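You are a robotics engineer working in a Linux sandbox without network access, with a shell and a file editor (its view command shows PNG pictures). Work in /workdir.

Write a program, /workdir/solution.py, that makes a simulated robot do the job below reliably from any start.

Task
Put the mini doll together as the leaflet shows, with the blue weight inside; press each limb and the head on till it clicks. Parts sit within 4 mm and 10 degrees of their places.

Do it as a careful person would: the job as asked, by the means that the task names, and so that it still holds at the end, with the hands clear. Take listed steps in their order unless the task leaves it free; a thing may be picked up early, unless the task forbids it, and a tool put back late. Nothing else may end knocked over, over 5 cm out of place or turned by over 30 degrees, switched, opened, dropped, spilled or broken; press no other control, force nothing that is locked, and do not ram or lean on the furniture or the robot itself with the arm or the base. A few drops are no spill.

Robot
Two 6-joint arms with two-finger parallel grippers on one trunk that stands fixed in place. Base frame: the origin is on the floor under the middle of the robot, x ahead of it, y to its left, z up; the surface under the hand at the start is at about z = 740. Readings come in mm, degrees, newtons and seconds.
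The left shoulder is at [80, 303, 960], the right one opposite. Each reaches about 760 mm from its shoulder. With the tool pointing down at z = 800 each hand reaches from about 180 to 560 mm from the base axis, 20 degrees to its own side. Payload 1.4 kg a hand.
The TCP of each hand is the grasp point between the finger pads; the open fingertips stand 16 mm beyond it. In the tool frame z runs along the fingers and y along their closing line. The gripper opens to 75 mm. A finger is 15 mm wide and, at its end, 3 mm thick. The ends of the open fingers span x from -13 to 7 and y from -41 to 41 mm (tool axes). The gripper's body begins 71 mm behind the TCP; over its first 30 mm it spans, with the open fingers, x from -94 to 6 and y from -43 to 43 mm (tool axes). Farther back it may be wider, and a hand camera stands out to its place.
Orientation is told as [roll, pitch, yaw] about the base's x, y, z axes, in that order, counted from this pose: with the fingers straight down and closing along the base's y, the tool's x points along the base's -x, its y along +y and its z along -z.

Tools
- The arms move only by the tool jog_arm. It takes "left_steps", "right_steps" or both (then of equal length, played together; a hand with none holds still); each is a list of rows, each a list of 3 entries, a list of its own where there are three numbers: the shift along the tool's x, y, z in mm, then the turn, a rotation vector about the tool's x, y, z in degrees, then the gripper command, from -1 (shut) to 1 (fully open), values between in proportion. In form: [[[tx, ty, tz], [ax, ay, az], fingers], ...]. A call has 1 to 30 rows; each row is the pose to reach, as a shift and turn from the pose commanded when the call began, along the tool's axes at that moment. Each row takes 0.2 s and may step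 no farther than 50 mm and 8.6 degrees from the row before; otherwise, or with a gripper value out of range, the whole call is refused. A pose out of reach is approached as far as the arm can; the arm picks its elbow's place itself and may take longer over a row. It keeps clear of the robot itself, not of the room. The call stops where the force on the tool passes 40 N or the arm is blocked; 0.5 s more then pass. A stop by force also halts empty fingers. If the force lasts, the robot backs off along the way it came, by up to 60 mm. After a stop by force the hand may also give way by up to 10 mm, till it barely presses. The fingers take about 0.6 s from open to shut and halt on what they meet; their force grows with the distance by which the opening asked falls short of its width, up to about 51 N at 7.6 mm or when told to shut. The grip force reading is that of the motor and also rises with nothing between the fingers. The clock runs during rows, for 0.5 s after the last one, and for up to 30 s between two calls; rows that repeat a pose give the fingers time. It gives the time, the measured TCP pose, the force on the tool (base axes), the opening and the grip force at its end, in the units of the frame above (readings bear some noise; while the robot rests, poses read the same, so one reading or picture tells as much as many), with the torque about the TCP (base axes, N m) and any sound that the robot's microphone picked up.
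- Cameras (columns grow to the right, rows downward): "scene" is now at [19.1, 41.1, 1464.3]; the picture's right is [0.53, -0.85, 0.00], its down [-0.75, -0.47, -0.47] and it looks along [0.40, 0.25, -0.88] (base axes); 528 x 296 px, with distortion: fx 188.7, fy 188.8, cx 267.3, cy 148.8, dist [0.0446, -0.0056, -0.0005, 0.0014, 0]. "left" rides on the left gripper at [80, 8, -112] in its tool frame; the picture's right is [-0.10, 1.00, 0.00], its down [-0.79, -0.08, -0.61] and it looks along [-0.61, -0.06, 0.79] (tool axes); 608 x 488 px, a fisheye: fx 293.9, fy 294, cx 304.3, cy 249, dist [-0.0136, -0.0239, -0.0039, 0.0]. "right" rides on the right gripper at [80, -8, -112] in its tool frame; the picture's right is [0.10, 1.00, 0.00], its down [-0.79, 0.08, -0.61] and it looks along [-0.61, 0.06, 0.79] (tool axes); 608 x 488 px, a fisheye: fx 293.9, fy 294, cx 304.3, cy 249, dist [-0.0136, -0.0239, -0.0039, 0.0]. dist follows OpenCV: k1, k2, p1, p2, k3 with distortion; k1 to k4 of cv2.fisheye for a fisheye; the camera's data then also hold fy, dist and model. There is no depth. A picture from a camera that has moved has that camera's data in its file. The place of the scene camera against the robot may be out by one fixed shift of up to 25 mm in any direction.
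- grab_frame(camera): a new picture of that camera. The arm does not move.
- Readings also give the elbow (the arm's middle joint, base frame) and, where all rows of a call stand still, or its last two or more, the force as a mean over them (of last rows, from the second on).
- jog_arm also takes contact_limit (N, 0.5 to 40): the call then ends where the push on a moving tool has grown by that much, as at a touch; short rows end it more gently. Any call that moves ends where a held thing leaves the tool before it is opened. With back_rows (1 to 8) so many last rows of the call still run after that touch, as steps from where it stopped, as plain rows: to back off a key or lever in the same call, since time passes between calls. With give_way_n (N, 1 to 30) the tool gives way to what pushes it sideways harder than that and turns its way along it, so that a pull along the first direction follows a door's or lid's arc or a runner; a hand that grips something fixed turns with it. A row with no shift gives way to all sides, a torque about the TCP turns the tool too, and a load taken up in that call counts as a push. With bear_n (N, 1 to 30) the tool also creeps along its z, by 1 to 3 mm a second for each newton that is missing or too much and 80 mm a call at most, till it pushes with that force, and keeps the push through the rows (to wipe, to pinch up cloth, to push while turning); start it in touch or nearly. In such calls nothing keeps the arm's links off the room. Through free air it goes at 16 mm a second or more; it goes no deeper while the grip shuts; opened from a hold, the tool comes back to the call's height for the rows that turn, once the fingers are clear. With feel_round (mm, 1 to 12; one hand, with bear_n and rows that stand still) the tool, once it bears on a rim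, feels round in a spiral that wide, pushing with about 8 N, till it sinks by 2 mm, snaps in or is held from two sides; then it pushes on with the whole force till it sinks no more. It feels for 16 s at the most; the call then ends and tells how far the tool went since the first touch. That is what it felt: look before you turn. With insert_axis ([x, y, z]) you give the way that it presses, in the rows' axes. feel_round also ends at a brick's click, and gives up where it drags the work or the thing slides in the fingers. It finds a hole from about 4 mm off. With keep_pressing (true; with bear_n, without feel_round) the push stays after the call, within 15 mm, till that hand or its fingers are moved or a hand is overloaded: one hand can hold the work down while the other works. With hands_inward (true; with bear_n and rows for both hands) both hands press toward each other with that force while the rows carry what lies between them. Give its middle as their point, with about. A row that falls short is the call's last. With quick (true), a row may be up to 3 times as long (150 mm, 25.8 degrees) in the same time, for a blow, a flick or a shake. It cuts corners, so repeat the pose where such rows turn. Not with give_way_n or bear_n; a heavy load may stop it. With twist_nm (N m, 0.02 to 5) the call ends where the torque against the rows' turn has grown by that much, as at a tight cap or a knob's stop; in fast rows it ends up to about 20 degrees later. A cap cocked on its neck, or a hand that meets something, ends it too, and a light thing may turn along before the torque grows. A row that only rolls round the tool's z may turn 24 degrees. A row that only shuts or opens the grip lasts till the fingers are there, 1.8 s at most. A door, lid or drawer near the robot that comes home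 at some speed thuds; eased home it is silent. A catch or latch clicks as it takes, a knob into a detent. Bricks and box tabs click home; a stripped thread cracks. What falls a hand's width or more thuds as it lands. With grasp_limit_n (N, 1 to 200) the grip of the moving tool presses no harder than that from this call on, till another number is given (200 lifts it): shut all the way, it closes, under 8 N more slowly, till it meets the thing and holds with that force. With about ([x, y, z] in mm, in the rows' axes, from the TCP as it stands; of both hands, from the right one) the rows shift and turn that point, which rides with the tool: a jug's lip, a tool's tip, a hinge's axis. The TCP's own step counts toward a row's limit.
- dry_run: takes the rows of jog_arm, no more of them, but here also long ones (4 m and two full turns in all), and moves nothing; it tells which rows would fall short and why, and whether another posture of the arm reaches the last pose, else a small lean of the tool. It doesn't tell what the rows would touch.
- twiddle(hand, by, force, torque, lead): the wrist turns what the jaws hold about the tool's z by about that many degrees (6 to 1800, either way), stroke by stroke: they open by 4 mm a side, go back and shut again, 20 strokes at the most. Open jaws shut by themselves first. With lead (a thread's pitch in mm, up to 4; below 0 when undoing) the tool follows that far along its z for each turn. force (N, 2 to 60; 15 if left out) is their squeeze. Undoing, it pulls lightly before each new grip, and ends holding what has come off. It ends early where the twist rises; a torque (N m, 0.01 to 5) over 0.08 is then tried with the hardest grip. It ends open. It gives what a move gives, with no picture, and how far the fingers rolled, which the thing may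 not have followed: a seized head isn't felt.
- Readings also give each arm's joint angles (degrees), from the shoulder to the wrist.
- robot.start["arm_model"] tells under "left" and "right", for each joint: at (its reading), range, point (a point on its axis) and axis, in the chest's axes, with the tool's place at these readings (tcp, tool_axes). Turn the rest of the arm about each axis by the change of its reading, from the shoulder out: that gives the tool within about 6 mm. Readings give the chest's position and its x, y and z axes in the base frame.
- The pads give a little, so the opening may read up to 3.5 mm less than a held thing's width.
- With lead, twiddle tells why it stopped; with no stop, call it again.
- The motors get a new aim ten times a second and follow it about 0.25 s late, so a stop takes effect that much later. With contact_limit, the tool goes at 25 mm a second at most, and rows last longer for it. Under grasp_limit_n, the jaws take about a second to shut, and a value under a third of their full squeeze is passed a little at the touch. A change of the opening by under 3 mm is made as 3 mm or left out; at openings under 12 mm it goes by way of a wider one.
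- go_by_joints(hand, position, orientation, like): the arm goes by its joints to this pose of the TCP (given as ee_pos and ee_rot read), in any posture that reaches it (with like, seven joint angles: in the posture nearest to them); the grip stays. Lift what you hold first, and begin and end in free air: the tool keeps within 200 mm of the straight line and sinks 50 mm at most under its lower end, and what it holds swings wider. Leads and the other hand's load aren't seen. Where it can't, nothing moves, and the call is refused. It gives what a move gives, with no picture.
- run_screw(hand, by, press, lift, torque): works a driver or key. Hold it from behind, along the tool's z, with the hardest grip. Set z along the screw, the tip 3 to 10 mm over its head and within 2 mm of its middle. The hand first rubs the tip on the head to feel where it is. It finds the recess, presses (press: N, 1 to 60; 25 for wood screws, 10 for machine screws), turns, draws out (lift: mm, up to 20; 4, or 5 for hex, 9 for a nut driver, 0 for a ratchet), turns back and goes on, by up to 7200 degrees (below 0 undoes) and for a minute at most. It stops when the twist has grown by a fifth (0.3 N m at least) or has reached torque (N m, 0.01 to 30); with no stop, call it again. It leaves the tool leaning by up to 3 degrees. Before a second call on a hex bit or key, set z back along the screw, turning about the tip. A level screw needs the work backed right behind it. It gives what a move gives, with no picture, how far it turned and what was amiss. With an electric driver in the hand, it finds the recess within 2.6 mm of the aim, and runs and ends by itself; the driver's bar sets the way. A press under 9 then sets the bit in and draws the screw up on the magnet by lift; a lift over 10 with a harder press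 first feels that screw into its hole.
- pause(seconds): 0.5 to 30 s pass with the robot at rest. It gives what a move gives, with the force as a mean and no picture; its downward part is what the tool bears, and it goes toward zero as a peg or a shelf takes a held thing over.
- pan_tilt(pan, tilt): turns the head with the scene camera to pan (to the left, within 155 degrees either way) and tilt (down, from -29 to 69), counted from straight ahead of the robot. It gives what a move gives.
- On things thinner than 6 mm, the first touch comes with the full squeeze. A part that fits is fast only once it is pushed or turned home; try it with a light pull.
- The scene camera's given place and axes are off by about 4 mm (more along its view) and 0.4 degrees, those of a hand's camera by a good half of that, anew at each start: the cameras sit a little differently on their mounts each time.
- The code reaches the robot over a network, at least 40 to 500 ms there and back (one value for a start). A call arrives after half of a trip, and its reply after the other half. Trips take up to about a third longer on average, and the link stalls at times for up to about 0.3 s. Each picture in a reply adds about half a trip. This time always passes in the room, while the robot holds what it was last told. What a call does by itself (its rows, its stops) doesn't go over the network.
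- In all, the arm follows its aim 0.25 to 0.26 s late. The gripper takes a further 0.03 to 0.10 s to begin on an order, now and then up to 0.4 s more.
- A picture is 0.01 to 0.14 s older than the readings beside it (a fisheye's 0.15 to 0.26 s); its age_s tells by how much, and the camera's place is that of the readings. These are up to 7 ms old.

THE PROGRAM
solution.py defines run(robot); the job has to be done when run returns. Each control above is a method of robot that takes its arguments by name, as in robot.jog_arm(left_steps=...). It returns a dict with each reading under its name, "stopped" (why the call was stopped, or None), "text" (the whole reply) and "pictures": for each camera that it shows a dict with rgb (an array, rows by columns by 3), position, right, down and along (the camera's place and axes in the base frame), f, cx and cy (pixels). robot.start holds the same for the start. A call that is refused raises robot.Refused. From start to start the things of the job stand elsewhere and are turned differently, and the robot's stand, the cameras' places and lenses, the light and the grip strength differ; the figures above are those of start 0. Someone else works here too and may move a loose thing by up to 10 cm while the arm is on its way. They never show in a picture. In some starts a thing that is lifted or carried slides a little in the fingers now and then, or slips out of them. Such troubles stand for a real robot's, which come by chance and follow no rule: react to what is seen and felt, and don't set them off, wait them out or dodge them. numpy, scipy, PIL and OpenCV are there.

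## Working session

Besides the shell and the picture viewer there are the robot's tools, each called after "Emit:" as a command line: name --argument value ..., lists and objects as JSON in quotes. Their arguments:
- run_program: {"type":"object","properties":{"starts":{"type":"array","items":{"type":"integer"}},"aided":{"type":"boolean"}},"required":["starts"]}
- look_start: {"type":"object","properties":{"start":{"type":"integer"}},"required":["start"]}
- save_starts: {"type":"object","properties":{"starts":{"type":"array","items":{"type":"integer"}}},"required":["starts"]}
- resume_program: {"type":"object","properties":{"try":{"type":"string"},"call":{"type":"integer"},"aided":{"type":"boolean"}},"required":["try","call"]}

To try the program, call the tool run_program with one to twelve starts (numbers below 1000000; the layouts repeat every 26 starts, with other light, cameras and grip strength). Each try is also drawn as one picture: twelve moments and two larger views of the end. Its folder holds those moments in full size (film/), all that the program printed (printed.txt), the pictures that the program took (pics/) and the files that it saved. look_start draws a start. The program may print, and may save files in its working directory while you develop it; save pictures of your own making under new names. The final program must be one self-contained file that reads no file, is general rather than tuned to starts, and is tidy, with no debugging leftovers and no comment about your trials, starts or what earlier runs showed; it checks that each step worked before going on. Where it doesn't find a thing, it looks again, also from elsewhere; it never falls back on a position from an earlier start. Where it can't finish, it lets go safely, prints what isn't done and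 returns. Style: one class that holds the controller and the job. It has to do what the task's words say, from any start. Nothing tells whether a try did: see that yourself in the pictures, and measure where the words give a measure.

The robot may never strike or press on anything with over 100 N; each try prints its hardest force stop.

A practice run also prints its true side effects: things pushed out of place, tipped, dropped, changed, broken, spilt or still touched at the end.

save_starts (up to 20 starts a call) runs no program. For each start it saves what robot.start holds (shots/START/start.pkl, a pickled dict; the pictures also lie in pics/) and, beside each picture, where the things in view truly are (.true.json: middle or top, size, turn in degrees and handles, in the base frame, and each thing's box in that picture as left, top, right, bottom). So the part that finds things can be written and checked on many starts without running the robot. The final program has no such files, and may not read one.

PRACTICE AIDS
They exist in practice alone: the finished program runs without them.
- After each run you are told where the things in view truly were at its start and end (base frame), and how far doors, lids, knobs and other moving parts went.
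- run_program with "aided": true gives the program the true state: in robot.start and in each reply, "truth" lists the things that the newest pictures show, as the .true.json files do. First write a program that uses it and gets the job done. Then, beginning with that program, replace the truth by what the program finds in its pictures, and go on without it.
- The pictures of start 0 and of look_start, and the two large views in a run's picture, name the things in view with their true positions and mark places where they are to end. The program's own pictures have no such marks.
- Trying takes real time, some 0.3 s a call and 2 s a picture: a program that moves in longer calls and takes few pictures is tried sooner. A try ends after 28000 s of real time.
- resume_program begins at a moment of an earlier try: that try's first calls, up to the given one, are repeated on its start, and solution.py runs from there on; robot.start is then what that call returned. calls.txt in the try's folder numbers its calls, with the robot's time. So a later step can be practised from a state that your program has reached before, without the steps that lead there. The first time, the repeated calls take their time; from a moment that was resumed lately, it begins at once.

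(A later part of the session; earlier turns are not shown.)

```bash
cd /workdir; cat src/a_geometry.py src/c_vision.py
```

```text
"""Puts the mini doll together: weight, legs, arms, head and soother.

Millimetres, degrees and newtons throughout. A pose is a 4 x 4 matrix, a twist
is a shift followed by a rotation vector.
"""
from types import SimpleNamespace

import cv2
import numpy as np
from scipy import ndimage
from scipy.interpolate import PchipInterpolator
from scipy.spatial import ConvexHull

RAD = np.pi / 180
TABLE = 740.0
UP = np.array([0.0, 0.0, 1.0])


class Record(SimpleNamespace):
    """Plain data that equals only itself."""
    __eq__, __ne__, __hash__ = object.__eq__, object.__ne__, object.__hash__


# ------------------------------------------------------------------ geometry

def norm(v):
    return np.linalg.norm(v, axis=-1)


def unit(v):
    return np.asarray(v, float) / (norm(v)[..., None] + 1e-12)


def wrap(angle):
    return (angle + 180) % 360 - 180


def azimuth(v):
    return np.arctan2(v[..., 1], v[..., 0]) / RAD


def turn(axis, angle):
    """Pose(s) of a rotation about the x (0), y (1) or z (2) axis."""
    angle = np.asarray(angle, float) * RAD
    i, j = (axis + 1) % 3, (axis + 2) % 3
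    m = np.zeros(angle.shape + (4, 4))
    m[..., axis, axis] = m[..., 3, 3] = 1
    m[..., i, i] = m[..., j, j] = np.cos(angle)
    m[..., j, i] = np.sin(angle)
    m[..., i, j] = -np.sin(angle)
    return m


def shift(*p):
    """Pose(s) of a shift, given as one vector or as x, y, z."""
    p = np.asarray(p[0], float) if len(p) == 1 else np.stack(np.broadcast_arrays(*p), -1)
    m = np.zeros(p.shape[:-1] + (4, 4)) + np.eye(4)
    m[..., :3, 3] = p
    return m


def raised(m, height):
    return shift(0, 0, height) @ m


def inverse(m):
    return np.linalg.inv(m)


def apply(m, p):
    return np.asarray(p, float) @ np.swapaxes(m[..., :3, :3], -1, -2) + (
        m[..., None, :3, 3] if np.ndim(p) > 1 else m[..., :3, 3])


def moved_balls(m, balls):
    """Balls, as rows of x, y, z and radius, at the pose(s) m."""
    centres = apply(m, balls[..., :3])
    return np.concatenate([centres, np.broadcast_to(balls[..., 3:], centres.shape[:-1] + (1,))], -1)


def pose_of(twist):
    m = shift(twist[:3])
    m[:3, :3] = cv2.Rodrigues(np.asarray(twist[3:], float) * RAD)[0]
    return m


def twist_of(m):
    return np.r_[m[:3, 3], cv2.Rodrigues(m[:3, :3].copy())[0].ravel() / RAD]


def about(centre, twist):
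    """Pose that shifts a point and turns about it."""
    return shift(centre) @ pose_of(twist) @ shift(-np.asarray(centre))


def twist_about(centre, m):
    return twist_of(shift(-np.asarray(centre)) @ m @ shift(centre))


def adjoint(m):
    """Takes twists from the frame m to the frame in which m is given."""
    a = np.zeros((6, 6))
    a[:3, :3] = a[3:, 3:] = m[:3, :3]
    a[:3, 3:] = np.cross(m[:3, 3], m[:3, :3].T).T * RAD
    return a


def between(a, b, n):
    """n poses on the straight way from a to b, ending at b."""
    step = twist_of(inverse(a) @ b)
    return np.array([a @ pose_of(step * k / n) for k in range(1, n + 1)])


# ------------------------------------------------------------------ the arms

SIDE = {"left": 1, "right": -1}
OTHER = {"left": "right", "right": "left"}
DOWN = np.diag([-1.0, 1.0, -1.0, 1.0])
JOINT_LOW = np.array([-148, -88, 33, -88, 2, -118.0])
JOINT_HIGH = np.array([173, 118, 175, 88, 178, 118.0])
STIFFNESS = np.array([80, 80, 80, 10, 10, 10.0]) * RAD     # N m per degree
DEAD_BAND = np.array([0.25, 0.5, 0.45, 0.35, 0.42, 0.33])     # lag of a joint by friction
WRIST_TO_TCP = np.array([44, 0, 166.3])
LEVER = np.array([4.19, 0, -0.3])     # the readings make up by so many mm for a degree of error in the wrist's pitch
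OPEN = 75.0
FINGERS, HAND = 44, 69                                     # so many balls cover the fingers, and the whole hand
STAND = np.array([[-300, -428, 800], [165, 428, 872.0]])   # the plate that carries the arms


def tool_pose(point, tilt, heading):
    """Fingers down, tilted towards the heading, closing level across it."""
    return shift(point) @ turn(2, heading) @ turn(1, -np.asarray(tilt)) @ DOWN


def links(hand, q):
    """Frames of the six joints and of the tool."""
    s, q = SIDE[hand], np.moveaxis(np.asarray(q, float), -1, 0)
    frames = [shift(60, 300 * s, 960) @ turn(2, -s * q[0])]
    for step in (shift(20, 0, 0) @ turn(1, q[1]), shift(0, 0, 264) @ turn(1, q[2] - 90),
                 shift(245, 0, 60) @ turn(1, q[3] - 90),
                 shift(0, 0, -74) @ turn(0, s * (q[4] - 90)), turn(2, s * q[5]),
                 DOWN @ shift(WRIST_TO_TCP)):
        frames.append(frames[-1] @ step)
    return frames


def forward(hand, q):
    return links(hand, q)[-1]


def joint_twists(hand, q):
    """Twist about the base's origin of a degree of each joint, as columns."""
    s = SIDE[hand]
    frames = links(hand, q)
    axes = np.array([f[:3, i] * sign for f, i, sign in
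                     zip(frames, (2, 1, 1, 1, 0, 2), (-s, 1, 1, 1, s, s))])
    points = np.array([f[:3, 3] for f in frames[:6]])
    return np.hstack([np.cross(points, axes) * RAD, axes]).T


def backward(hand, tool):
    """Joint angles for the tool pose(s); out of reach, the elbow comes out below its limit."""
    s = SIDE[hand]
    wrist = apply(tool, -WRIST_TO_TCP) - [60, 300 * s, 960]
    swing = azimuth(wrist)
    r = turn(2, -swing) @ tool @ DOWN
    pitch = np.arctan2(r[..., 0, 2], r[..., 2, 2])
    x = np.hypot(wrist[..., 0], wrist[..., 1]) + 74 * np.sin(pitch) - 20
    z = wrist[..., 2] + 74 * np.cos(pitch)
    upper, lower = 264, np.hypot(245, 60)
    bend = np.arccos(np.clip((x * x + z * z - upper ** 2 - lower ** 2) / (2 * upper * lower), -1, 1))
    q2 = (np.arctan2(x, z) - np.arctan2(lower * np.sin(bend), upper + lower * np.cos(bend))) / RAD
    q3 = (bend + np.arctan2(60, 245)) / RAD
    return np.stack([-s * swing, q2, q3, wrap(pitch / RAD - q2 - q3 + 180),
                     90 - s * np.arcsin(np.clip(r[..., 1, 2], -1, 1)) / RAD,
                     s * np.arctan2(r[..., 1, 0], r[..., 1, 1]) / RAD], -1)


def joint_drift(hand, q, way):
    """Change of the joints that would shift the tool by way, if all stayed linear."""
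    q = np.clip(q, (-170, -90, 24, -120, 15, -170), (175, 130, 180, 120, 165, 170))
    return 100 * (backward(hand, shift(way / 100) @ forward(hand, q)) - q)


def joint_margin(q):
    return np.minimum(q - JOINT_LOW, JOINT_HIGH - q).min(-1)


def hand_balls(opening):
    """Balls (x, y, z, radius) in the tool frame that cover the hand; the fingers come first."""
    finger = [(4, 1.5, 12.5, 3.6), (3, 2, 7, 4.2), (-2, 2, 7, 4.2), (2.5, 2.5, 0, 4.8), (-6, 2.5, 0, 5.5),
              (2, 3, -9, 5.5), (-6, 3, -9, 6), (-14, 3, -9, 6), (1, 4.5, -20, 7), (-11, 4.5, -20, 7.5),
              (-22, 4, -20, 7), (-1, 7, -33, 9), (-17, 7, -33, 10), (-33, 6, -33, 9), (-3, 11, -50, 12),
              (-24, 11, -50, 13), (-46, 9, -48, 11), (-66, 9, -56, 10), (-86, 9, -62, 10),
              (-4, 11, -65, 11), (-26, 11, -65, 12), (-48, 11, -65, 12)]
    balls = [(x, s * (y + opening / 2), z, r) for s in (1, -1) for x, y, z, r in finger]
    balls += [(x, y, -80, 16) for x in (-8, -32, -56, -80) for y in (-32, -11, 11, 32)]
    balls += [(-44, 0, z, 33) for z in (-105, -135, -165)] + [(-85, 0, -103, 24)]
    balls += [(83, 0, -116, 22), (58, 0, -122, 11), (38, 0, -124, 11), (16, 0, -126, 12), (-4, 0, -128, 12)]
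    return np.array(balls, float)


def arm_balls(hand, q):
    """Balls that cover the upper arm and the forearm."""
    joints = np.stack([frame[..., :3, 3] for frame in links(hand, q)[1:5]], -2)
    blend = np.array([np.interp(np.r_[0:2.01:0.25, 3], range(4), row) for row in np.eye(4)]).T
    centres = blend @ joints
    return np.concatenate([centres, np.full(centres.shape[:-1] + (1,), 42.0)], -1)


def hand_hulls(opening):
    """Planes of the convex pieces of the hand that can hide things, in the tool frame."""
    pieces = [[(x, y, z) for x in (-94, 8) for y in (-50, 50) for z in (-57, -95)],
              [(x, y, z) for x in (-80, -12) for y in (-32, 32) for z in (-95, -230)],
              [(x, y, z) for x in (-20, 72) for y in (-10, 10) for z in (-115, -135)]]
    edge = [(8.5, 17.5, 4), (-2, 17.5, 4), (8.5, -10, 9), (8.5, -57, 25), (-68, -57, 22)]
    for s in (1, -1):
        pieces.append([(x, s * (opening / 2 + y), z) for x, z, thick in edge for y in (-1, thick)])
    return [ConvexHull(p).equations for p in pieces]


# -------------------------------------------------------------------- vision

FOCAL = 294.0      # misfits are counted in pixels of a hand camera
GRID = 56          # a patch is compared with a part on so many cells squared
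CELLS = np.stack(np.divmod(np.arange(GRID * GRID), GRID), 1)


def soft(x):
    return 1 / (1 + np.exp(-np.clip(x, -30, 30)))


def table_colour(rgb):
    """Median colour of the green table top, or None where too little of it shows."""
    small = cv2.blur(rgb, (5, 5))[::3, ::3].astype(float)
    green = (small[..., 1] > 1.05 * small[..., [0, 2]].max(2)) & (small[..., 1] > 50)
    if green.sum() < 500:
        return None
    return np.median(small[green] / small[green][:, 1:2], 0) * np.median(small[green][:, 1])


def camera_pose(picture):
    z = unit(picture["along"])
    x = unit(np.cross(picture["down"], z))
    pose = shift(picture["position"])
    pose[:3, :3] = np.c_[x, np.cross(z, x), z]
    return pose


def make_view(picture, table):
    """Lens data and, for each colour of the parts, how much each pixel looks like it."""
    view = Record(focal=np.array([picture["f"], picture["fy"]]), centre=np.array([picture["cx"], picture["cy"]]),
                  lens=[*picture["dist"][3::-1], 1], rgb=picture["rgb"])
    image = (picture["rgb"] * (np.array([0.84, 1, 0.84]) * table[1] / table)).astype(np.float32)
    r, g, b = cv2.split(image)
    view.tone = cv2.merge([0.12 * (r + g + b), r - g, 0.5 * (g - b)])
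    r, g, b = cv2.split(cv2.GaussianBlur(image, (0, 0), 0.7))
    red, blue = np.log((r + 4) / (g + 4)), np.log((b + 4) / (g + 4))
    light = (r + g + b) / np.float32(2.68 * table[1])
    skin = np.maximum(soft((red - 0.27) / 0.04) * soft((-blue - 0.14) / 0.05),
                      soft((red - 0.4 * blue - 0.19) / 0.04) * soft((1 - light) / 0.1) * soft((-blue - 0.05) / 0.05))
    grey = soft((0.2 - red) / 0.04) * soft((red + 0.095) / 0.02) * soft((blue + 0.28) / 0.05)
    view.like = {
        SKIN: skin, HAIR: skin,
        WHITE: grey * soft((light - 0.45) / 0.08) * soft((0.12 - blue) / 0.04),
        BLUE: soft((blue - 0.5 * red - 0.07) / 0.025) * soft((blue + 0.03) / 0.025),
        TEAL: soft((0.6 * blue - red - 0.2) / 0.03) * soft((0.08 - blue) / 0.03),
        HOLE: np.clip(0.3 - 0.9 * np.log(light + 0.02), 0, 3) * soft((red - 0.1) / 0.05)}
    view.green = (soft((-red - 0.06) / 0.025) * soft((-blue - 0.04) / 0.03) * soft((red + 0.36) / 0.03)
                  * soft((light - 0.13) / 0.03))
    view.ground = np.maximum(view.green, soft((red - 0.05) / 0.015) * soft((blue - 0.01) / 0.02))
    shade = np.log(image[..., 0] + 10)
    view.rough = np.minimum(np.abs(shade - cv2.medianBlur(shade, 3)), 0.08)
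    view.dark = grey * soft((0.62 - light) / 0.06)
    view.black = grey * soft((0.42 - light) / 0.05)
    return view


def project(view, p):
    """Pixels of points in the camera frame."""
    r = norm(p[..., :2])[..., None] + 1e-9
    t = np.arctan2(r, p[..., 2:])
    return view.centre + view.focal * p[..., :2] / r * np.where(t < 1.45, t * np.polyval(view.lens, t * t), 9)


def rays_of(view, uv):
    """Unit rays in the camera frame through these pixels."""
    xy = (uv - view.centre) / view.focal
    t = r = norm(xy)[..., None] + 1e-9
    for _ in range(6):
        t = r / np.polyval(view.lens, t * t)
    return np.concatenate([xy / r * np.sin(t), np.cos(t)], -1)


def in_picture(view, uv, border=1):
    inside = ((uv > border) & (uv < np.array(view.green.shape[::-1]) - 1 - border)).all(-1)
    return inside & (norm(uv - view.centre) < 301 - border)


def sample(image, uv):
    if uv.ndim == 2:
        return sample(image, uv[:, None])[:, 0]
    uv = uv.astype(np.float32)
    return cv2.remap(image, uv[..., 0], uv[..., 1], cv2.INTER_LINEAR)


def cast_on_model(model, pose, rays):
    """Distance and colour of what the camera's rays first hit of a part."""
    eye, rays = inverse(pose)[:3, 3], rays @ pose[:3, :3]
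    distance, colour = np.full(len(rays), np.inf), np.zeros(len(rays), np.uint8)
    middle = rays @ (model.middle - eye)
    near = np.flatnonzero(norm(model.middle - eye) ** 2 - middle ** 2 < model.radius ** 2)
    if len(near):
        t = middle[near, None] + np.arange(-model.radius, model.radius, 1.2)
        index = ((eye - model.corner + t[..., None] * rays[near, None]) / VOXEL).astype(int)
        index = np.clip(index, 0, np.array(model.voxels.shape) - 1)
        hits = model.voxels[index[..., 0], index[..., 1], index[..., 2]] * (t > 0)
        first = np.arange(len(near)), (hits > 0).argmax(1)
        colour[near] = hits[first]
        distance[near] = np.where(hits[first] > 0, t[first], np.inf)
    return distance, colour


def cast_on_hulls(hulls, rays):
    """Distance at which the camera's rays first enter one of these convex bodies."""
    distance = np.full(len(rays), np.inf)
    for planes in hulls:
        slope = rays @ planes[:, :3].T + 1e-12
        t = -planes[:, 3] / slope
        enter, leave = np.where(slope < 0, t, -np.inf).max(1), np.where(slope > 0, t, np.inf).min(1)
        distance = np.where((enter < leave) & (enter > 0), np.minimum(distance, enter), distance)
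    return distance


def doubled(point, outward, length, colour):
    """Which outline points have another edge just outside them, closer than the voxels can tell."""
    sight, depth = unit(point), norm(point)[:, None]
    out, along = (depth * way @ sight.T for way in (outward, np.cross(outward, sight)))
    return ((out > 0.15) & (out < 1.6) & (np.abs(along) < 0.6 * length) & (outward @ outward.T > 0.8)
            & (colour[:, None] == colour)).any(1)


def outline(view, model, pose, around):
    """The points of a part's outline and markings that should show at this pose."""
    sight = model.point - inverse(pose)[:3, 3]
    facing1, facing2 = (sight * model.normal1).sum(1), (sight * model.normal2).sum(1)
    marking = (model.colour1 != model.colour2) & (facing1 < 0) & (facing2 < 0)
    k = np.flatnonzero(((facing1 * facing2 < 0) | marking) & (model.length > 0.15))
    facing1, facing2, marking, sight = facing1[k], facing2[k], marking[k], unit(sight[k])
    colour1, colour2, across = model.colour1[k], model.colour2[k], model.across[k]

    tangent = unit(np.cross(across, model.normal1[k] + model.normal2[k]))
    sideways = np.cross(tangent, sight)
    sideways *= np.sign((sideways * across).sum(1) * np.where((colour1 == WHITE) | (colour2 == HOLE), -1, 1))[:, None]
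    outward = np.abs(facing2)[:, None] * model.normal1[k] + np.abs(facing1)[:, None] * model.normal2[k]
    outward = unit(np.where(marking[:, None], sideways, outward))
    hole = (colour1 == HOLE) | (colour2 == HOLE)
    colour = np.where(marking, np.where(hole, HOLE, SKIN), np.where(facing1 < 0, colour1, colour2))
    length = model.length[k] * np.abs((tangent * np.cross(outward, sight)).sum(1))

    point, outward = apply(pose, model.point[k]), outward @ pose[:3, :3].T
    depth, rays = norm(point), unit(point + 1.3 * outward)
    distance, behind = np.full(len(k), np.inf), np.zeros(len(k), int)
    for other, place in [(model, pose)] + around.parts + [(m, pose @ p) for m, p in around.riders]:
        d, c = cast_on_model(other, place, rays)
        behind, distance = np.where(d < distance, c, behind), np.minimum(distance, d)
    alike = (behind == colour) | (np.isin(behind, (SKIN, HAIR, HOLE)) & np.isin(colour, (SKIN, HAIR)))
    swap = (colour == WHITE) & (behind == SKIN)
    colour, behind = np.where(swap, SKIN, colour), np.where(swap, WHITE, behind)
    outward[swap] *= -1
    frontal = -np.maximum(facing1, facing2) / depth > 0.25
    shows = np.where(marking, (distance > depth - 5) & ((behind == WHITE) | hole) & frontal,
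                     (distance > depth - 1.5) & ~alike)
    shows &= (cast_on_hulls(around.hulls, rays) > depth) & in_picture(view, project(view, point), 6)
    shows[shows] = ~doubled(point[shows], outward[shows], length[shows], colour[shows])
    shows &= colour != DULL
    by_hand = cast_on_hulls([planes - [0, 0, 0, 5] for planes in around.hulls], rays[shows]) < depth[shows] + 8
    return Record(local=model.point[k][shows], point=point[shows], outward=outward[shows], colour=colour[shows],
                  behind=behind[shows], length=np.minimum(length * FOCAL / depth, 4)[shows], by_hand=by_hand)


def find_edges(view, line, reach):
    """Seeks the edge within so many pixels of each outline point; notes its plane and how sure it is."""
    sight = unit(line.point)
    steps = np.arange(-reach - 5, reach + 5.01, 0.5)
    uv = project(view, sight[:, None] + steps[:, None] * line.outward[:, None] / FOCAL)
    like = np.zeros(uv.shape[:2], np.float32)
    for colour in np.unique(line.colour):
        like[line.colour == colour] = sample(view.like[colour], uv[line.colour == colour])
    tone, inside = sample(view.tone, uv), in_picture(view, uv)
    rows, j = np.arange(len(sight)), np.arange(8, len(steps) - 8)

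    def mean(values, first, last):
        return sum(values[:, j + t] for t in range(first, last + 1)) / (last - first + 1)

    change = mean(tone, -4, -2) - mean(tone, 2, 4)
    within = mean(like, -6, -3)
    score = np.maximum(np.clip(within - mean(like, 3, 6), 0, 1) * norm(change) / (norm(change) + 10),
                       np.clip(within, 0, 1) * 0.5 * soft((norm(change) - 9) / 2)) * inside[:, j - 8] * inside[:, j + 8]
    best = (score * np.exp(-0.5 * (steps[j] / (reach + 1)) ** 2)).argmax(1)
    slope = np.einsum("ijk,ik->ij", tone[:, :-2] - tone[:, 2:], unit(change[rows, best]))
    window = j[best, None] + np.arange(-3, 4)
    window = window[rows, slope[rows[:, None], window - 1].argmax(1), None] + np.arange(-3, 4)
    slope = slope[rows[:, None], window - 1]
    slope = np.clip(slope - 0.4 * slope.max(1, keepdims=True), 0, None) + 1e-9
    line.offset = (slope * steps[window]).sum(1) / slope.sum(1)
    line.plane = line.outward - line.offset[:, None] / FOCAL * sight
    finger = np.where((line.behind == WHITE)[:, None], sample(view.black, uv), sample(view.dark, uv))
    line.clear = 1 - line.by_hand * mean(finger, 3, 8)[rows, best]
    line.sure = np.clip((score[rows, best] * line.clear - 0.15) / 0.3, 0, 1)


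def fit_part(view, model, expected, spread, around, start=None, reaches=(8, 5, 3, 2, 2)):
    """Pose in the camera frame at which a part's outline lies on the picture's edges.

    Twists are taken about the part's middle. Besides the pose, the result holds what
    the picture alone says there (information, gradient) and the share that matches.
    """
    pose = expected if start is None else start
    prior = np.linalg.inv(spread)
    anchor = apply(expected, model.middle)
    for reach in reaches:
        line = outline(view, model, pose, around)
        if len(line.point) < 8:
            return Record(pose=pose, match=0.0, shown=0.0, matched=0.0, oddness=0.0)
        find_edges(view, line, reach)
        scale = max(0.4, reach / 4)
        for power in (1, 1.5, 1.5, None):
            point, middle = apply(pose, line.local), apply(pose, model.middle)
            slope = FOCAL / norm(point)[:, None] * line.plane
            misfit = (slope * point).sum(1)
            slope = np.c_[slope, np.cross(point - middle, slope) * RAD]
            weight = line.sure * line.length / (1 + (misfit / scale) ** 2) ** (power or 1.5)
            weight /= 6 * scale ** 2 * (1 + (150 / norm(point)) ** 2)
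            information, gradient = slope.T @ (slope * weight[:, None]), slope.T @ (weight * misfit)
            away = twist_about(anchor, pose @ inverse(expected))
            if power:
                pose = about(middle, -np.linalg.solve(information + prior, gradient + prior @ away)) @ pose
    shown = (line.length * np.maximum(line.clear, 0.3)).sum()
    matched = (line.sure * line.length * np.exp(-misfit ** 2 / (2 + (120 / norm(point)) ** 2))).sum()
    return Record(pose=pose, information=information, gradient=gradient, shown=shown, matched=matched,
                  match=matched / (shown + 1e-9), oddness=away @ prior @ away)


def patches(view, colour, taken):
    """The free patches of a colour that the table mostly surrounds, each sampled on a grid about its centre."""
    labels = ndimage.label((view.like[colour] > 0.5) & ~taken)[0]
    whites = ndimage.label(ndimage.binary_opening((view.like[WHITE] > 0.5) & ~taken, np.ones((3, 3))))[0]
    for k in np.flatnonzero(np.bincount(labels.ravel())[1:] > (200 if colour == SKIN else 50)) + 1:
        own = labels == k
        away, size = cv2.distanceTransform((~own).astype(np.uint8), cv2.DIST_L2, 3), np.sqrt(own.sum())
        if view.ground[(away > 2) & (away < 6)].mean() < 0.4:
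            continue
        white = np.isin(whites, np.setdiff1d(whites[away < 0.3 * size], whites[away > 0.8 * size]))
        own |= np.isin(labels, np.setdiff1d(labels[ndimage.binary_dilation(white, iterations=2)],
                                            labels[away > 0.8 * size]))
        own = ndimage.binary_fill_holes(own | white) & ~white
        if own.sum() < 40:
            continue
        patch = Record(cell=size / 16, centre=np.argwhere(own).mean(0)[::-1])
        uv = patch.centre + patch.cell * (CELLS + 0.5 - GRID / 2)
        own, white, patch.rough = (sample(cv2.GaussianBlur(x.astype(np.float32), (0, 0), 0.5 * patch.cell), uv)
                                   for x in (own, white, view.rough))
        cover = np.minimum(3, 1 / (own + white + 1e-6))
        patch.own, patch.white, patch.inner = own * cover, white * cover, own > 0.98
        yield patch


def likeness(view, model, poses, patch):
    """How well the part at these poses looks like the patch, and how far in pixels it is off centre."""
    points = apply(poses, model.cloud)
    index = np.clip((project(view, points) - patch.centre) / patch.cell + GRID / 2, 0, GRID - 1).astype(int)
    facing = (points * (model.cloud_normal @ np.swapaxes(poses[:, :3, :3], 1, 2))).sum(2) < 0
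    index = (index[..., 0] * GRID + index[..., 1]) * facing
    order, rows = np.argsort(-norm(points), 1), np.arange(len(poses))[:, None]
    drawn = np.zeros((len(poses), GRID * GRID), np.uint8)
    drawn[rows, index[rows, order]] = model.cloud_colour[order]
    drawn[:, 0] = 0
    white = drawn == WHITE
    own = (drawn > 0) & ~white
    both = (drawn > 0) @ (patch.own + patch.white) + own @ patch.own + white @ patch.white
    score = both / ((drawn > 0).sum(1) + patch.own.sum() + patch.white.sum())
    if patch.inner.sum() > 20:
        rough, hair = patch.rough[patch.inner], drawn[:, patch.inner] == HAIR
        score += 0.04 * unit(hair - hair.mean(1, keepdims=True)) @ unit(rough - rough.mean())
    return score, patch.cell * (patch.own @ CELLS / patch.own.sum() - own @ CELLS / (own.sum(1)[:, None] + 1e-9))


def guess_poses(view, camera, model, ways, patch):
    """Poses in the camera frame at which a part that lies on the table in these ways covers the patch."""
    middles, uv = apply(ways, model.middle), np.tile(patch.centre, (len(ways), 1))
    for _ in range(2):
        rays = rays_of(view, uv) @ camera[:3, :3].T
        reach = (TABLE + middles[:, 2:] - camera[2, 3]) / np.minimum(rays[:, 2:], -0.1)
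        poses = inverse(camera) @ shift(camera[:3, 3] + reach * rays - middles) @ ways
        score, miss = map(np.concatenate, zip(*(likeness(view, model, some, patch)
                                                for some in np.array_split(poses, len(poses) // 40 + 1))))
        uv = uv + miss
    return poses, score


def identify(view, camera, model, ways, patch, around, tries):
    """The best fit of a part to the patch, if it lies in one of these ways."""
    poses, scores = guess_poses(view, camera, model, ways, patch)
    unusual = 0.02 * (ways[:, 2, :3] @ model.up < 0.9)
    best = Record(merit=0.0)
    for _ in range(tries):
        k = (scores - unusual).argmax()
        if scores[k] < 0.72:
            break
        middle, up, axis = apply(poses[k], model.middle), camera[2, :3], poses[k, :3, model.long]
        spread = np.diag([3.0] * 3 + [4.0] * 3) ** 2
        spread[:3, :3] += 0.06 ** 2 * np.outer(middle, middle)
        spread[3:, 3:] += 10 ** 2 * (np.outer(up, up) + np.outer(axis, axis) * (unusual[k] > 0))
        fit = fit_part(view, model, poses[k], spread, around, reaches=(6, 4, 3, 2))
        if tries > 1 and fit.match > 0.3:
            fit = fit_part(view, model, poses[k], spread, around, fit.pose, (5, 3, 2))
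        fit.likeness = likeness(view, model, fit.pose[None], patch)[0][0]
        fit.merit = fit.likeness + 0.4 * (fit.match - 1) - 0.004 * fit.oddness - unusual[k]
        best = fit if fit.merit > best.merit else best
        scores[(poses[:, :3, :3] * poses[k, :3, :3]).sum((1, 2)) > 2.7] = 0
    return best
```

```bash
cd /workdir; cat src/k_core.py | cut -c1-200 | head -c 29900
```

```text
# ------------------------------------------------------------------- the job

KINDS = ("torso", "head", "weight", "leg", "leg", "left arm", "right arm", "soother")
STATES = 36 + 6 * len(KINDS)
SLACK = np.array([1.3] * 3 + [0.35] * 3)       # what joint offsets leave unexplained of a hand's pose
PLAY = np.array([0.3] * 3 + [0.9] * 3)         # of the joints, as their load changes
HOVER = 85                  # height from which a hand comes down on its work
RELEASE = 11                # the weight is let go so far above its seat
FIRM = 200                  # no limit to the grip
MOVE_COST = {"leg": 2.5, "torso": 1.5}      # against 1 for moving any other part
SURVEY = [(210, 510, 10, 55), (340, 300, 8, 0), (340, 90, 14, -25), (450, 60, 28, -20), (460, 300, 20, 0)]
SCATTER = np.array([0.08, 0.15, 0.25, 0.25, 0.12, 0.1])    # of a joint's rest after a small move
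JOINT_SETS = [np.flatnonzero(k >> np.arange(6) & 1) for k in range(1, 64)]


class Setback(Exception):
    """A step did not go as planned and has to be planned anew."""


class DollMaker:
    """Keeps one Kalman estimate of the arms' errors and the parts' poses, and works by it."""

    def __init__(self, robot):
        self.robot = robot
        self.models = build_models()
        self.covariance = np.zeros((STATES, STATES))
        self.parts = [Record(kind=kind, model=self.models[kind], slot=slice(36 + 6 * i, 42 + 6 * i), pose=None,
                             parent=None, fit=None, last_seen=None, told_from=np.inf, firm=True, awry=False,
                             moves=0, index=i) for i, kind in enumerate(KINDS)]
        self.torso, self.head, self.weight = self.parts[:3]
        self.soother = self.parts[-1]
        self.hands = [Record(name=name, slot=slice(18 * i, 18 * i + 18), q=None, offsets=np.zeros(6),
                             slack=np.eye(4), asked=OPEN, bias=np.zeros(6), band=DEAD_BAND.copy(),
                             table=None, adrift=True, parked=False, wide=OPEN, way_out=None, failures=[], index=i)
                      for i, name in enumerate(SIDE)]
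        self.jobs, self.done, self.shots, self.site, self.depth, self.clicked = list_jobs(self.models), [], [], None, 0, False
        self.random, self.setbacks, self.shaken = np.random.default_rng(0), 0, False
        self.room = map_room([], np.zeros((0, 4)))
        self.note(robot.start)
        for hand in self.hands:
            hand.command = forward(hand.name, hand.q)
            hand.mount = inverse(hand.command) @ camera_pose(robot.start["pictures"][hand.name])
            self.covariance[hand.slot, hand.slot] = np.diag(
                np.r_[0.9, 0.5, 0.5, 4, 2.8, 2.8, SLACK, [1.6] * 3, [0.25] * 3] ** 2)

    def other(self, hand):
        return self.hands[1 - hand.index]

    def held(self, hand):
        return next((part for part in self.parts if part.parent is hand), None)

    # -------------------------------------------------------------- estimate

    def note(self, reply):
        """Takes in the readings of a reply; the farther an arm went, the less is known of its slack."""
        for hand in self.hands:
            if hand.name + "_ee_pos" not in reply:
                continue
            roll, pitch, yaw = reply[hand.name + "_ee_rot"]
            q = backward(hand.name, shift(reply[hand.name + "_ee_pos"])
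                         @ turn(2, yaw) @ turn(1, pitch) @ turn(0, roll) @ DOWN)
            if hand.q is not None:
                kept = np.exp(-norm(q - hand.q) / 120)
                k = np.arange(6, 12) + hand.slot.start
                hand.slack = pose_of(kept * twist_of(hand.slack))
                self.covariance[k] *= kept
                self.covariance[:, k] *= kept
                self.covariance[k, k] += (1 - kept ** 2) * SLACK ** 2
            hand.q = q
            hand.opening = reply[hand.name + "_grip_width"]
            hand.force = np.array(reply[hand.name + "_contact_force"])
        self.clicked |= "snap" in reply.get("text", "") or "click" in reply.get("text", "")
        return reply

    def locate(self, thing, camera=False):
        """Pose of a hand, its camera or a part, and how it moves with the estimate."""
        if thing is None:
            return np.eye(4), np.zeros((6, STATES))
        if thing in self.parts:
            pose, moves = self.where(thing), self.locate(thing.parent)[1]
            moves[:, thing.slot] += adjoint(pose)
            return pose, moves
        tool, moves = self.where(thing), np.zeros((6, STATES))
        pose = tool @ thing.mount if camera else tool
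        moves[:, thing.slot] = np.hstack([self.axes(thing), adjoint(tool), adjoint(pose) * camera])
        moves[:3, thing.slot.start + 3] += LEVER
        return pose, moves

    def true_joints(self, hand, q):
        """The angles that the joints truly have at these readings."""
        return q + hand.offsets + joint_drift(hand.name, q + hand.offsets, LEVER * hand.offsets[3])

    def axes(self, hand):
        """Twist about the base's origin of a degree of each reading, as columns."""
        joints = self.true_joints(hand, hand.q + 0.1 * np.eye(7, 6, -1))
        return joint_twists(hand.name, joints[0]) @ (joints[1:] - joints[0]).T / 0.1

    def tool_at(self, hand, q):
        return forward(hand.name, self.true_joints(hand, q)) @ hand.slack

    def joints_for(self, hand, tool):
        """The readings at which the tool truly has this pose; out of reach, the elbow's is 0."""
        shape, tool = tool.shape[:-2], tool.reshape(-1, 4, 4) @ inverse(hand.slack)
        q = backward(hand.name, shift(-LEVER * hand.offsets[3]) @ tool) - hand.offsets
        near = np.flatnonzero(joint_margin(q) > -20)
        wanted = backward(hand.name, tool[near])
        for share in (1, 0.7, 0.8, 0.8):
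            miss = wanted - self.true_joints(hand, q[near])
            q[near] += share * miss
        q[near[(norm(miss) > 1.5) | (wanted[:, 2] < 22)], 2] = 0
        return q.reshape(shape + (6,))

    def where(self, thing):
        if thing is None:
            return np.eye(4)
        if thing in self.hands:
            return self.tool_at(thing, thing.q)
        if thing.pose is None:
            raise Setback("the %s is lost" % thing.kind)
        return self.where(thing.parent) @ thing.pose

    def update(self, moves, information, gradient):
        """Kalman step for a measure that depends on the estimate by moves; gives the measure's change."""
        cross = self.covariance @ moves.T
        gain = cross @ np.linalg.inv(np.eye(len(moves)) + information @ moves @ cross)
        step = -gain @ gradient
        self.covariance -= gain @ information @ cross.T
        self.covariance = (self.covariance + self.covariance.T) / 2
        for hand in self.hands:
            offsets, slack, mount = step[hand.slot].reshape(3, 6)
            hand.offsets = hand.offsets + offsets
            hand.slack, hand.mount = hand.slack @ pose_of(slack), hand.mount @ pose_of(mount)
        for part in self.known():
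            part.pose = part.pose @ pose_of(step[part.slot])
        return moves @ step

    def root(self, part):
        """The part on which this one sits, if any, that sits on no other."""
        return self.root(part.parent) if part.parent in self.parts else part

    def family(self, part):
        """The part and all that sits on it."""
        return [part] + [rider for p in self.parts if p.parent is part for rider in self.family(p)]

    def within(self, part, base):
        return np.eye(4) if part is base else self.within(part.parent, base) @ part.pose

    def known(self):
        return [part for part in self.parts if self.root(part).pose is not None]

    def whole_model(self, part):
        """The part's model with the looks and the bulk of all that sits on it."""
        members = [(p.model, self.within(p, part)) for p in self.family(part) if p is part or p is not self.weight]
        whole = Record(**vars(part.model))
        whole.cloud = np.vstack([apply(pose, m.cloud) for m, pose in members])
        whole.cloud_normal = np.vstack([m.cloud_normal @ pose[:3, :3].T for m, pose in members])
        whole.cloud_colour = np.concatenate([m.cloud_colour for m, _ in members])
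        whole.hull = np.vstack([apply(pose, m.hull) for m, pose in members])
        whole.balls = np.vstack([moved_balls(pose, m.balls) for m, pose in members])
        return whole

    def forget(self, part):
        part.last_seen, part.parent, part.pose = self.where(part), None, None

    def loosen(self, part, mm, degrees):
        """The part may have moved by about so much (numbers, or triples in its own axes).

        Between the fingers it moves mostly along the pads and round their closing line.
        """
        lever, spread = adjoint(shift(part.model.middle)), np.r_[np.broadcast_to(mm, 3), np.broadcast_to(degrees, 3)]
        if part.parent in self.hands:
            lever, spread = adjoint(inverse(part.pose) @ shift(HOLDS[part.kind][1])), spread * (1, 0.5, 1, 0.5, 1, 0.5)
        self.covariance[part.slot, part.slot] += lever @ np.diag(spread ** 2.0) @ lever.T

    def assume(self, part, parent, pose, mm, degrees):
        """Starts the estimate of a part anew."""
        part.parent, part.pose = parent, pose
        self.covariance[part.slot] = self.covariance[:, part.slot] = 0
        self.loosen(part, mm, degrees)

    def hand_over(self, part, parent):
        """From now on the part rides with this hand or part, or with none."""
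        (pose, moves), (base, base_moves) = self.locate(part), self.locate(parent)
        change = np.eye(STATES)
        change[part.slot] = adjoint(inverse(pose)) @ (moves - base_moves)
        self.covariance = change @ self.covariance @ change.T
        part.parent, part.pose = parent, inverse(base) @ pose

    def put_on_table(self, part):
        """Tells the estimate that the part rests on the table: in its usual way, or else on its lowest point."""
        for _ in range(2):
            pose, moves = self.locate(part)
            foot = pose @ inverse(REST[part.kind])
            spread = np.array([0.4, *[3.0 if part.kind in LIMBS else 0.4] * 2])
            if not lies_as_usual(part.kind, pose):
                hull = apply(pose, self.whole_model(part).hull)
                foot, spread = shift(hull[hull[:, 2].argmin()]), np.array([1, np.inf, np.inf])
            misfit = np.array([foot[2, 3] - TABLE, -foot[1, 2] / RAD, foot[0, 2] / RAD])
            information = np.diag(1 / spread ** 2)
            self.update((adjoint(shift(-foot[:3, 3])) @ moves)[2:5], information, information @ misfit)

    def put_in_fingers(self, hand, part):
        """Tells the estimate that the shut fingers have drawn the part into their middle and along their pads."""
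        _, pinch, _, lines = HOLDS[part.kind]
        (tool, tool_moves), (pose, moves) = self.locate(hand), self.locate(part)
        point, direction, _ = min(lines, key=lambda line: norm(apply(pose, line[0]) - apply(tool, pinch)))
        point, direction, across = apply(pose, point), pose[:3, :3] @ direction, tool[:3, 1]
        point += direction * (direction @ (apply(tool, pinch) - point))
        self.loosen(part, 1 + 3 * np.abs(across @ pose[:3, :3]), 4)
        slope = np.array([[*across, 0, 0, 0], [0, 0, 0, *np.cross(direction, across)]])
        misfit = np.array([across @ (point - tool[:3, 3]), across @ direction / RAD])
        information = np.diag(1 / (np.array([0.5, 1]) + np.array([0.02, 0.06]) * hand.opening) ** 2)
        self.update(slope @ adjoint(shift(-point)) @ (moves - tool_moves), information, information @ misfit)

    # --------------------------------------------------------------- looking

    def snapshot(self, hand):
        picture = self.note(self.robot.grab_frame(camera=hand.name))["pictures"][hand.name]
        colour = table_colour(picture["rgb"])
        if colour is not None:
            hand.table = colour if hand.table is None else 0.6 * hand.table + 0.4 * colour
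        view = make_view(picture, hand.table if hand.table is not None else np.array([100, 120, 100.0]))
        view.hand, view.strays = hand, []
        return view

    def camera(self, hand):
        return self.where(hand) @ hand.mount

    def surroundings(self, view, part):
        """The other parts and the hands in the frame of this view's camera, and what rides with the part."""
        to_camera = inverse(self.camera(view.hand))
        family = self.family(part)
        return Record(parts=[(p.model, to_camera @ self.where(p)) for p in self.known() if p not in family],
                      riders=[(p.model, self.within(p, part)) for p in family[1:]],
                      hulls=[planes @ inverse(to_camera @ self.where(hand)) for hand in self.hands
                             for planes in hand_hulls(hand.opening)])

    def expectation(self, view, part):
        """Pose of the part in the camera frame; how its twist about its middle moves with the estimate, and spreads."""
        (camera, camera_moves), (pose, moves) = self.locate(view.hand, camera=True), self.locate(part)
        pose = inverse(camera) @ pose
        middle = apply(pose, part.model.middle)
        moves = adjoint(inverse(camera @ shift(middle))) @ (moves - camera_moves)
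        spread = moves @ self.covariance @ moves.T + np.diag([0.3] * 3 + [0.5] * 3) ** 2
        turning = np.trace(spread[3:, 3:]) * (0.6 * part.model.radius * RAD) ** 2
        return Record(pose=pose, middle=middle, moves=moves, spread=spread,
                      wobble=np.sqrt(np.trace(spread[:3, :3]) + turning))

    def match(self, view, part, expected, needed):
        """Best fit of the part around where it is expected; several starts where that is unsure."""
        reach = np.clip(1.5 * expected.wobble * FOCAL / norm(expected.middle), 5, 30)
        reaches = [r for r in (30, 20, 13, 8, 5, 3, 2, 2) if r <= reach]
        around = self.surroundings(view, part)
        random = np.random.default_rng(0)
        best = None
        for k in range(int(reach / 5 + needed * (2 + min(expected.wobble, 25)))):
            start = about(expected.middle, random.multivariate_normal(np.zeros(6), expected.spread) * (k > 0))
            fit = fit_part(view, part.model, expected.pose, expected.spread, around, start @ expected.pose,
                           reaches[-6:] if k % 2 else reaches)
            fit.merit = fit.match * min(1, fit.shown / 40) - 0.004 * fit.oddness
            if best is None or fit.merit > best.merit:
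                best = fit
            if best.match > 0.85 - 0.01 * k and best.shown > 50 and best.oddness < 20:
                break
        best.good = (best.match > max(0.55 - best.matched / 2000, 0.42) and best.oddness < 45
                     and best.matched > min(25, part.model.radius))
        return best

    def absorb(self, view, part, fit):
        """Updates the estimate with a fit, allowing for what is wrong in models and lenses."""
        expected = self.expectation(view, part)
        middle = apply(fit.pose, part.model.middle)
        doubt = np.diag([0.1] * 3 + [0.3] * 3) ** 2
        doubt[:3, :3] += 0.004 ** 2 * np.outer(middle, middle)
        damping = np.linalg.inv(np.eye(6) + fit.information @ doubt)
        information, away = damping @ fit.information, twist_about(middle, expected.pose @ inverse(fit.pose))
        away += self.update(expected.moves, information, damping @ fit.gradient + information @ away)
        part.pose = inverse(self.where(part.parent)) @ self.camera(view.hand) @ about(middle, away) @ fit.pose

    def bare(self, view, part, expected):
        """Whether the picture shows the table where the part should be."""
        points = apply(expected.pose, part.model.cloud[:200])
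        uv = project(view, points)
        shows = in_picture(view, uv) & (cast_on_hulls(self.surroundings(view, part).hulls, unit(points)) > norm(points))
        return expected.wobble < 8 and (shows * sample(view.ground, uv)).mean() > 0.6

    def track(self, view, wanted, wobble):
        """Refines the known parts in the picture, nearest first; forgets a loose one that has left its place."""
        eye = self.camera(view.hand)[:3, 3]
        for part in sorted(self.known(), key=lambda p: norm(self.where(p)[:3, 3] - eye) / p.model.radius):
            if part not in self.known():
                continue
            expected, needed = self.expectation(view, part), part in wanted
            shows = norm(expected.middle) < 520 and in_picture(view, project(view, expected.middle), 10)
            if part.fit is None and (needed or shows) and (part.parent or expected.wobble < wobble):
                part.fit = self.match(view, part, expected, needed)
                if part.fit.good:
                    self.absorb(view, part, part.fit)
                elif part.parent is None and self.bare(view, part, expected):
                    self.forget(part)

    def recognise(self, view, patch, colour, sought, any_way):
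        """Kind and fit of the part that a patch shows best; less likely one that is known to lie elsewhere."""
        camera, best = self.camera(view.hand), Record(merit=0.0)
        parts = [p for p in self.parts if p.parent is None and p.model.colour == colour
                 and (p in sought or not (p.fit and p.fit.good))]
        for part in {p.kind: p for p in sorted(parts, key=lambda p: (p in sought, p.last_seen is not None))}.values():
            fallen = part in sought and (part.last_seen is not None or (
                any_way if part.pose is None else not lies_as_usual(part.kind, part.pose)))
            around, model = self.surroundings(view, part), self.whole_model(part)
            around.parts = []
            ways = ways_to_lie(part.kind, model, fallen)
            fit = identify(view, camera, model, ways, patch, around, 7 if fallen else 4 if part.index < 2 else 1)
            fit.kind, fit.good = part.kind, True
            fit.merit -= 0.08 * (part not in sought and any(p.last_seen is not None for p in sought))
            best = fit if fit.merit > best.merit else best
        best.spot = camera[:3, :3] @ rays_of(view, patch.centre)
        best.spot = camera[:3, 3] + best.spot * (TABLE + 12 - camera[2, 3]) / min(best.spot[2], -0.1)
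        return best

    def discover(self, view, any_way):
        """Tells what the patches are that no well-known part explains."""
        sought = []
        for part in self.parts:
            if part.parent is None and part.pose is None:
                sought.append(part)
            elif part.parent is None:
                expected = self.expectation(view, part)
                doubtful = part.last_seen is not None or (not part.fit.good if part.fit else expected.wobble >= 12)
                if part in (self.torso, self.head) and part.fit and part.told_from > 250:
                    doubtful |= norm(expected.middle) < 1.1 * part.told_from
                if doubtful and in_picture(view, project(view, expected.middle), 10):
                    sought.append(part)
        if not sought:
            return
        taken = np.zeros(view.ground.shape, np.uint8)
        for part in self.known():
            if self.root(part) not in sought:
                points = apply(self.expectation(view, part).pose, part.model.cloud[:1200])
                for uv, depth in zip(project(view, points).astype(int).tolist(), norm(points)):
                    cv2.circle(taken, uv, int(1.5 + 500 / depth), 1, -1)
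        fits = [self.recognise(view, patch, colour, sought, any_way) for colour in {p.model.colour for p in sought}
                for patch in patches(view, colour, taken > 0)]
        view.strays = [fit.spot for fit in fits if fit.merit <= 0.76]
        for fit in sorted([fit for fit in fits if fit.merit > 0.76], key=lambda f: (f.kind == "leg", -f.merit)):
            choices = [(self.misfit(view, part, fit), part.index) for part in sought if part.kind == fit.kind]
            if choices and min(choices)[0] < np.inf:
                part = self.parts[min(choices)[1]]
                sought.remove(part)
                self.accept(view, part, fit, anew=min(choices)[0] >= 30)

    def is_piece_of_doll(self, part, pose):
        """Whether what was taken for a loose part at this pose lies where the doll is."""
        if part is self.torso or part.model.colour != SKIN or self.torso.pose is None:
            return False
        doll = moved_balls(self.where(self.torso), self.whole_model(self.torso).balls)
        return np.median(ball_gaps(doll, moved_balls(pose, part.model.balls) * (1, 1, 1, 0))) < 4

    def misfit(self, view, part, fit):
        """How ill a newly seen thing fits the part: under 30 it is the part at its place."""
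        last = part.last_seen if part.pose is None else self.where(part)
        if part.kind in ROUND and last is not None:
            fit.pose = fit.pose @ turn(2, azimuth((inverse(self.camera(view.hand) @ fit.pose) @ last)[:3, 0]))
        if self.is_piece_of_doll(part, self.camera(view.hand) @ fit.pose):
            return np.inf
        if part.pose is None:
            return 1000.0
        expected = self.expectation(view, part)
        away = twist_about(expected.middle, fit.pose @ inverse(expected.pose))
        spread = expected.spread + np.diag([2.0] * 3 + [5.0] * 3) ** 2
        spread[:3, :3] += 0.04 ** 2 * np.outer(expected.middle, expected.middle)
        odd = away @ np.linalg.solve(spread, away)
        if odd < 30:
            return odd
        if norm(away[:3]) > 140 or (part.fit and part.fit.good and part.fit.match > fit.match - 0.02):
            return np.inf
        return 30 + norm(away[:3]) * (1 + 30 * (part.kind == "leg"))

    def accept(self, view, part, fit, anew):
        """Takes a recognised thing into the estimate."""
        if anew:
            self.assume(part, None, self.camera(view.hand) @ fit.pose, 60, 5 if part.kind in ROUND else 25)
        if anew or not (part.fit and part.fit.good):
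            self.absorb(view, part, fit)
        if anew:
            self.put_on_table(part)
        if anew and part is self.torso:
            self.shaken = True
            for other in self.known():
                if other.parent is None and self.is_piece_of_doll(other, other.pose):
                    other.pose = None
        distance = norm(apply(fit.pose, part.model.middle))
        part.fit, part.told_from = fit, distance if anew else min(distance, part.told_from)

    def look(self, hand, *wanted, any_way=False):
        """Takes a picture and takes in every part in it; tells whether the wanted parts were seen."""
        view = hand.view = self.snapshot(hand)
        for part in self.parts:
            part.fit = None
        self.track(view, wanted, 12)
        self.discover(view, any_way)
        self.track(view, wanted, np.inf)
        return all(part.fit and part.fit.good for part in wanted)

    # ---------------------------------------------------------------- moving

    def play(self, plans, **options):
        """Commands rows of joint angles, given as (hand, rows); False where the robot stopped by itself."""
        count = max(len(rows) for _, rows in plans)
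        paths = [np.clip(np.vstack([backward(hand.name, hand.command), rows] + [rows[-1:]] * (count - len(rows))),
                         JOINT_LOW + 0.5, JOINT_HIGH - 0.5) for hand, rows in plans]
        while True:
            poses = [forward(hand.name, path) for (hand, _), path in zip(plans, paths)]
            steps = np.array([[twist_of(m) for m in inverse(p[:-1]) @ p[1:]] for p in poses])
            long = np.flatnonzero(((norm(steps[..., :3]) > 46) | (norm(steps[..., 3:]) > 8)).any(0))
            if not len(long):
                break
            paths = [np.insert(path, long + 1, (path[long] + path[long + 1]) / 2, 0) for path in paths]
        for first in range(1, len(paths[0]), 30):
            steps = {}
            for (hand, _), path in zip(plans, poses):
                twists = [twist_of(m) for m in inverse(hand.command) @ path[first:first + 30]]
                steps[hand.name + "_steps"] = [[t[:3].tolist(), t[3:].tolist(), float(2 * hand.asked / OPEN - 1)]
                                               for t in twists]
                hand.command = path[first:first + 30][-1]
            reply = self.note(self.robot.jog_arm(**steps, **options))
            if reply["stopped"] or "out of reach" in reply["text"]:
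                for hand, _ in plans:
                    hand.command, hand.adrift = forward(hand.name, hand.q), True
                return False
        return True

    def rest(self):
        """Waits till arms and fingers have stopped creeping."""
        for _ in range(8):
            before = np.array([[*hand.q, hand.opening / 5] for hand in self.hands])
            self.note(self.robot.pause(seconds=0.5))
            if np.abs(before - [[*hand.q, hand.opening / 5] for hand in self.hands]).max() < 0.1:
                return

    def follow(self, hand, path, learn=True, extra=0.0):
        """Moves along a path of readings, leading each joint by its friction; in free air, learns the lag."""
        moving = np.diff(np.vstack([hand.q, path]), axis=0)
        way = np.where(np.abs(moving) > 0.01, np.sign(moving), 0)
        band = hand.band + [0, 0.5 * abs(np.sin(path[-1, 1] * RAD)), 0, 0, 0, 0]
        rows = path + hand.bias + way * (band + extra)
        done = self.play([(hand, np.vstack([rows, rows[-1:], rows[-1:]]))])
        if done and learn and (np.abs(path[-1] - hand.q) > DEAD_BAND).any():
            self.rest()
        if done and learn and hand.adrift:
            hand.command = forward(hand.name, backward(hand.name, hand.command) + 0.7 * (hand.q - path[-1]))
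        elif done and learn:
            short = np.clip(path[-1] - hand.q, -0.5, 0.5) * np.abs(way[-1])
            hand.bias = np.clip(hand.bias + 0.15 * short, -0.6, 0.6)
            hand.band = np.clip(hand.band + 0.08 * way[-1] * short, 0.1, 1.0)
        return done

    def slide(self, hand, *goals, step=12.0, learn=True):
        """Moves the tool in straight lines through these poses, as far as the joints allow."""
        poses = [self.where(hand)]
        for goal in goals:
            way = twist_of(inverse(poses[-1]) @ goal)
            poses += list(between(poses[-1], goal, int(max(norm(way[:3]), 3 * norm(way[3:])) / step) + 1))
        path = self.joints_for(hand, np.array(poses[1:]))
        count = np.cumprod(joint_margin(path) > min(joint_margin(hand.q), 0) - 2).sum()
        return count > 0 and self.follow(hand, path[:count], learn) and count == len(path)

    def settle(self, hand, goal):
        """Nudges the tool to the goal with the joints that do it best; the longer it takes, the more may be left."""
        weights = np.diag([1, 1, 1, 0.35, 0.35, 0.35])
        extra, last = np.zeros(6), np.zeros(6)
        for attempt in range(14):
            tool = self.where(hand)
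            miss = weights @ twist_about(tool[:3, 3], goal @ inverse(tool))
            if norm(miss) < 1 + 0.2 * attempt:
                return
            moves = weights @ adjoint(shift(-tool[:3, 3])) @ self.axes(hand)
            scatter = (norm(moves.T) * SCATTER) ** 2
            best = np.inf
            for used in JOINT_SETS:
                trial = np.zeros(6)
                trial[used] = np.linalg.lstsq(moves[:, used], miss, rcond=1e-3)[0]
                cost = norm(miss - moves @ trial) ** 2 + 0.25 * scatter[used].sum()
                if cost < best:
                    best, step = cost, trial
            before, extra = hand.q, extra * (step * last > 0)
            self.check(hand, self.follow(hand, before + step * np.array([[0.3], [0.7], [1]]), False, extra - 0.1))
            last = step
            extra = np.clip(extra + np.sign(step) * (before + step - hand.q), -0.2, 0.6)

    def anchor(self, hand, q):
        """Goes to these readings by joints, which also makes the commanded pose known exactly."""
        tool = forward(hand.name, q)
        r = tool @ DOWN
        angles = np.array([np.arctan2(r[2, 1], r[2, 2]), -np.arcsin(r[2, 0]), np.arctan2(r[1, 0], r[0, 0])]) / RAD
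        try:
            self.note(self.robot.go_by_joints(hand=hand.name, position=tool[:3, 3].tolist(),
                                              orientation=angles.tolist(), like=np.insert(q, 2, 0).tolist()))
        except self.robot.Refused:
            return
        hand.command, hand.bias, hand.adrift = tool, np.zeros(6), False

    def set_grip(self, hand, opening, squeeze=FIRM):
        hand.asked, hand.wide = opening, opening or hand.asked or hand.wide
        done = self.play([(hand, np.array([backward(hand.name, hand.command)] * 4))], grasp_limit_n=squeeze)
        if squeeze < FIRM:
            self.rest()
        return done

    def strain(self, hand, force, point):
        """By how much the command has to lead the joints for the soft arm to put this force on a point."""
        moves = adjoint(shift(-point)) @ self.axes(hand)
        return moves[:3].T @ force / RAD / 1000 / STIFFNESS

    def slacken(self, hand, share):
        """A change of load shifts the play in the joints, which the readings don't show."""
        k = slice(hand.slot.start + 6, hand.slot.start + 12)
        play = adjoint(inverse(self.where(hand))) @ self.axes(hand) * PLAY
        self.covariance[k, k] += share ** 2 * (play @ play.T + np.diag(0.5 * SLACK) ** 2)
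```

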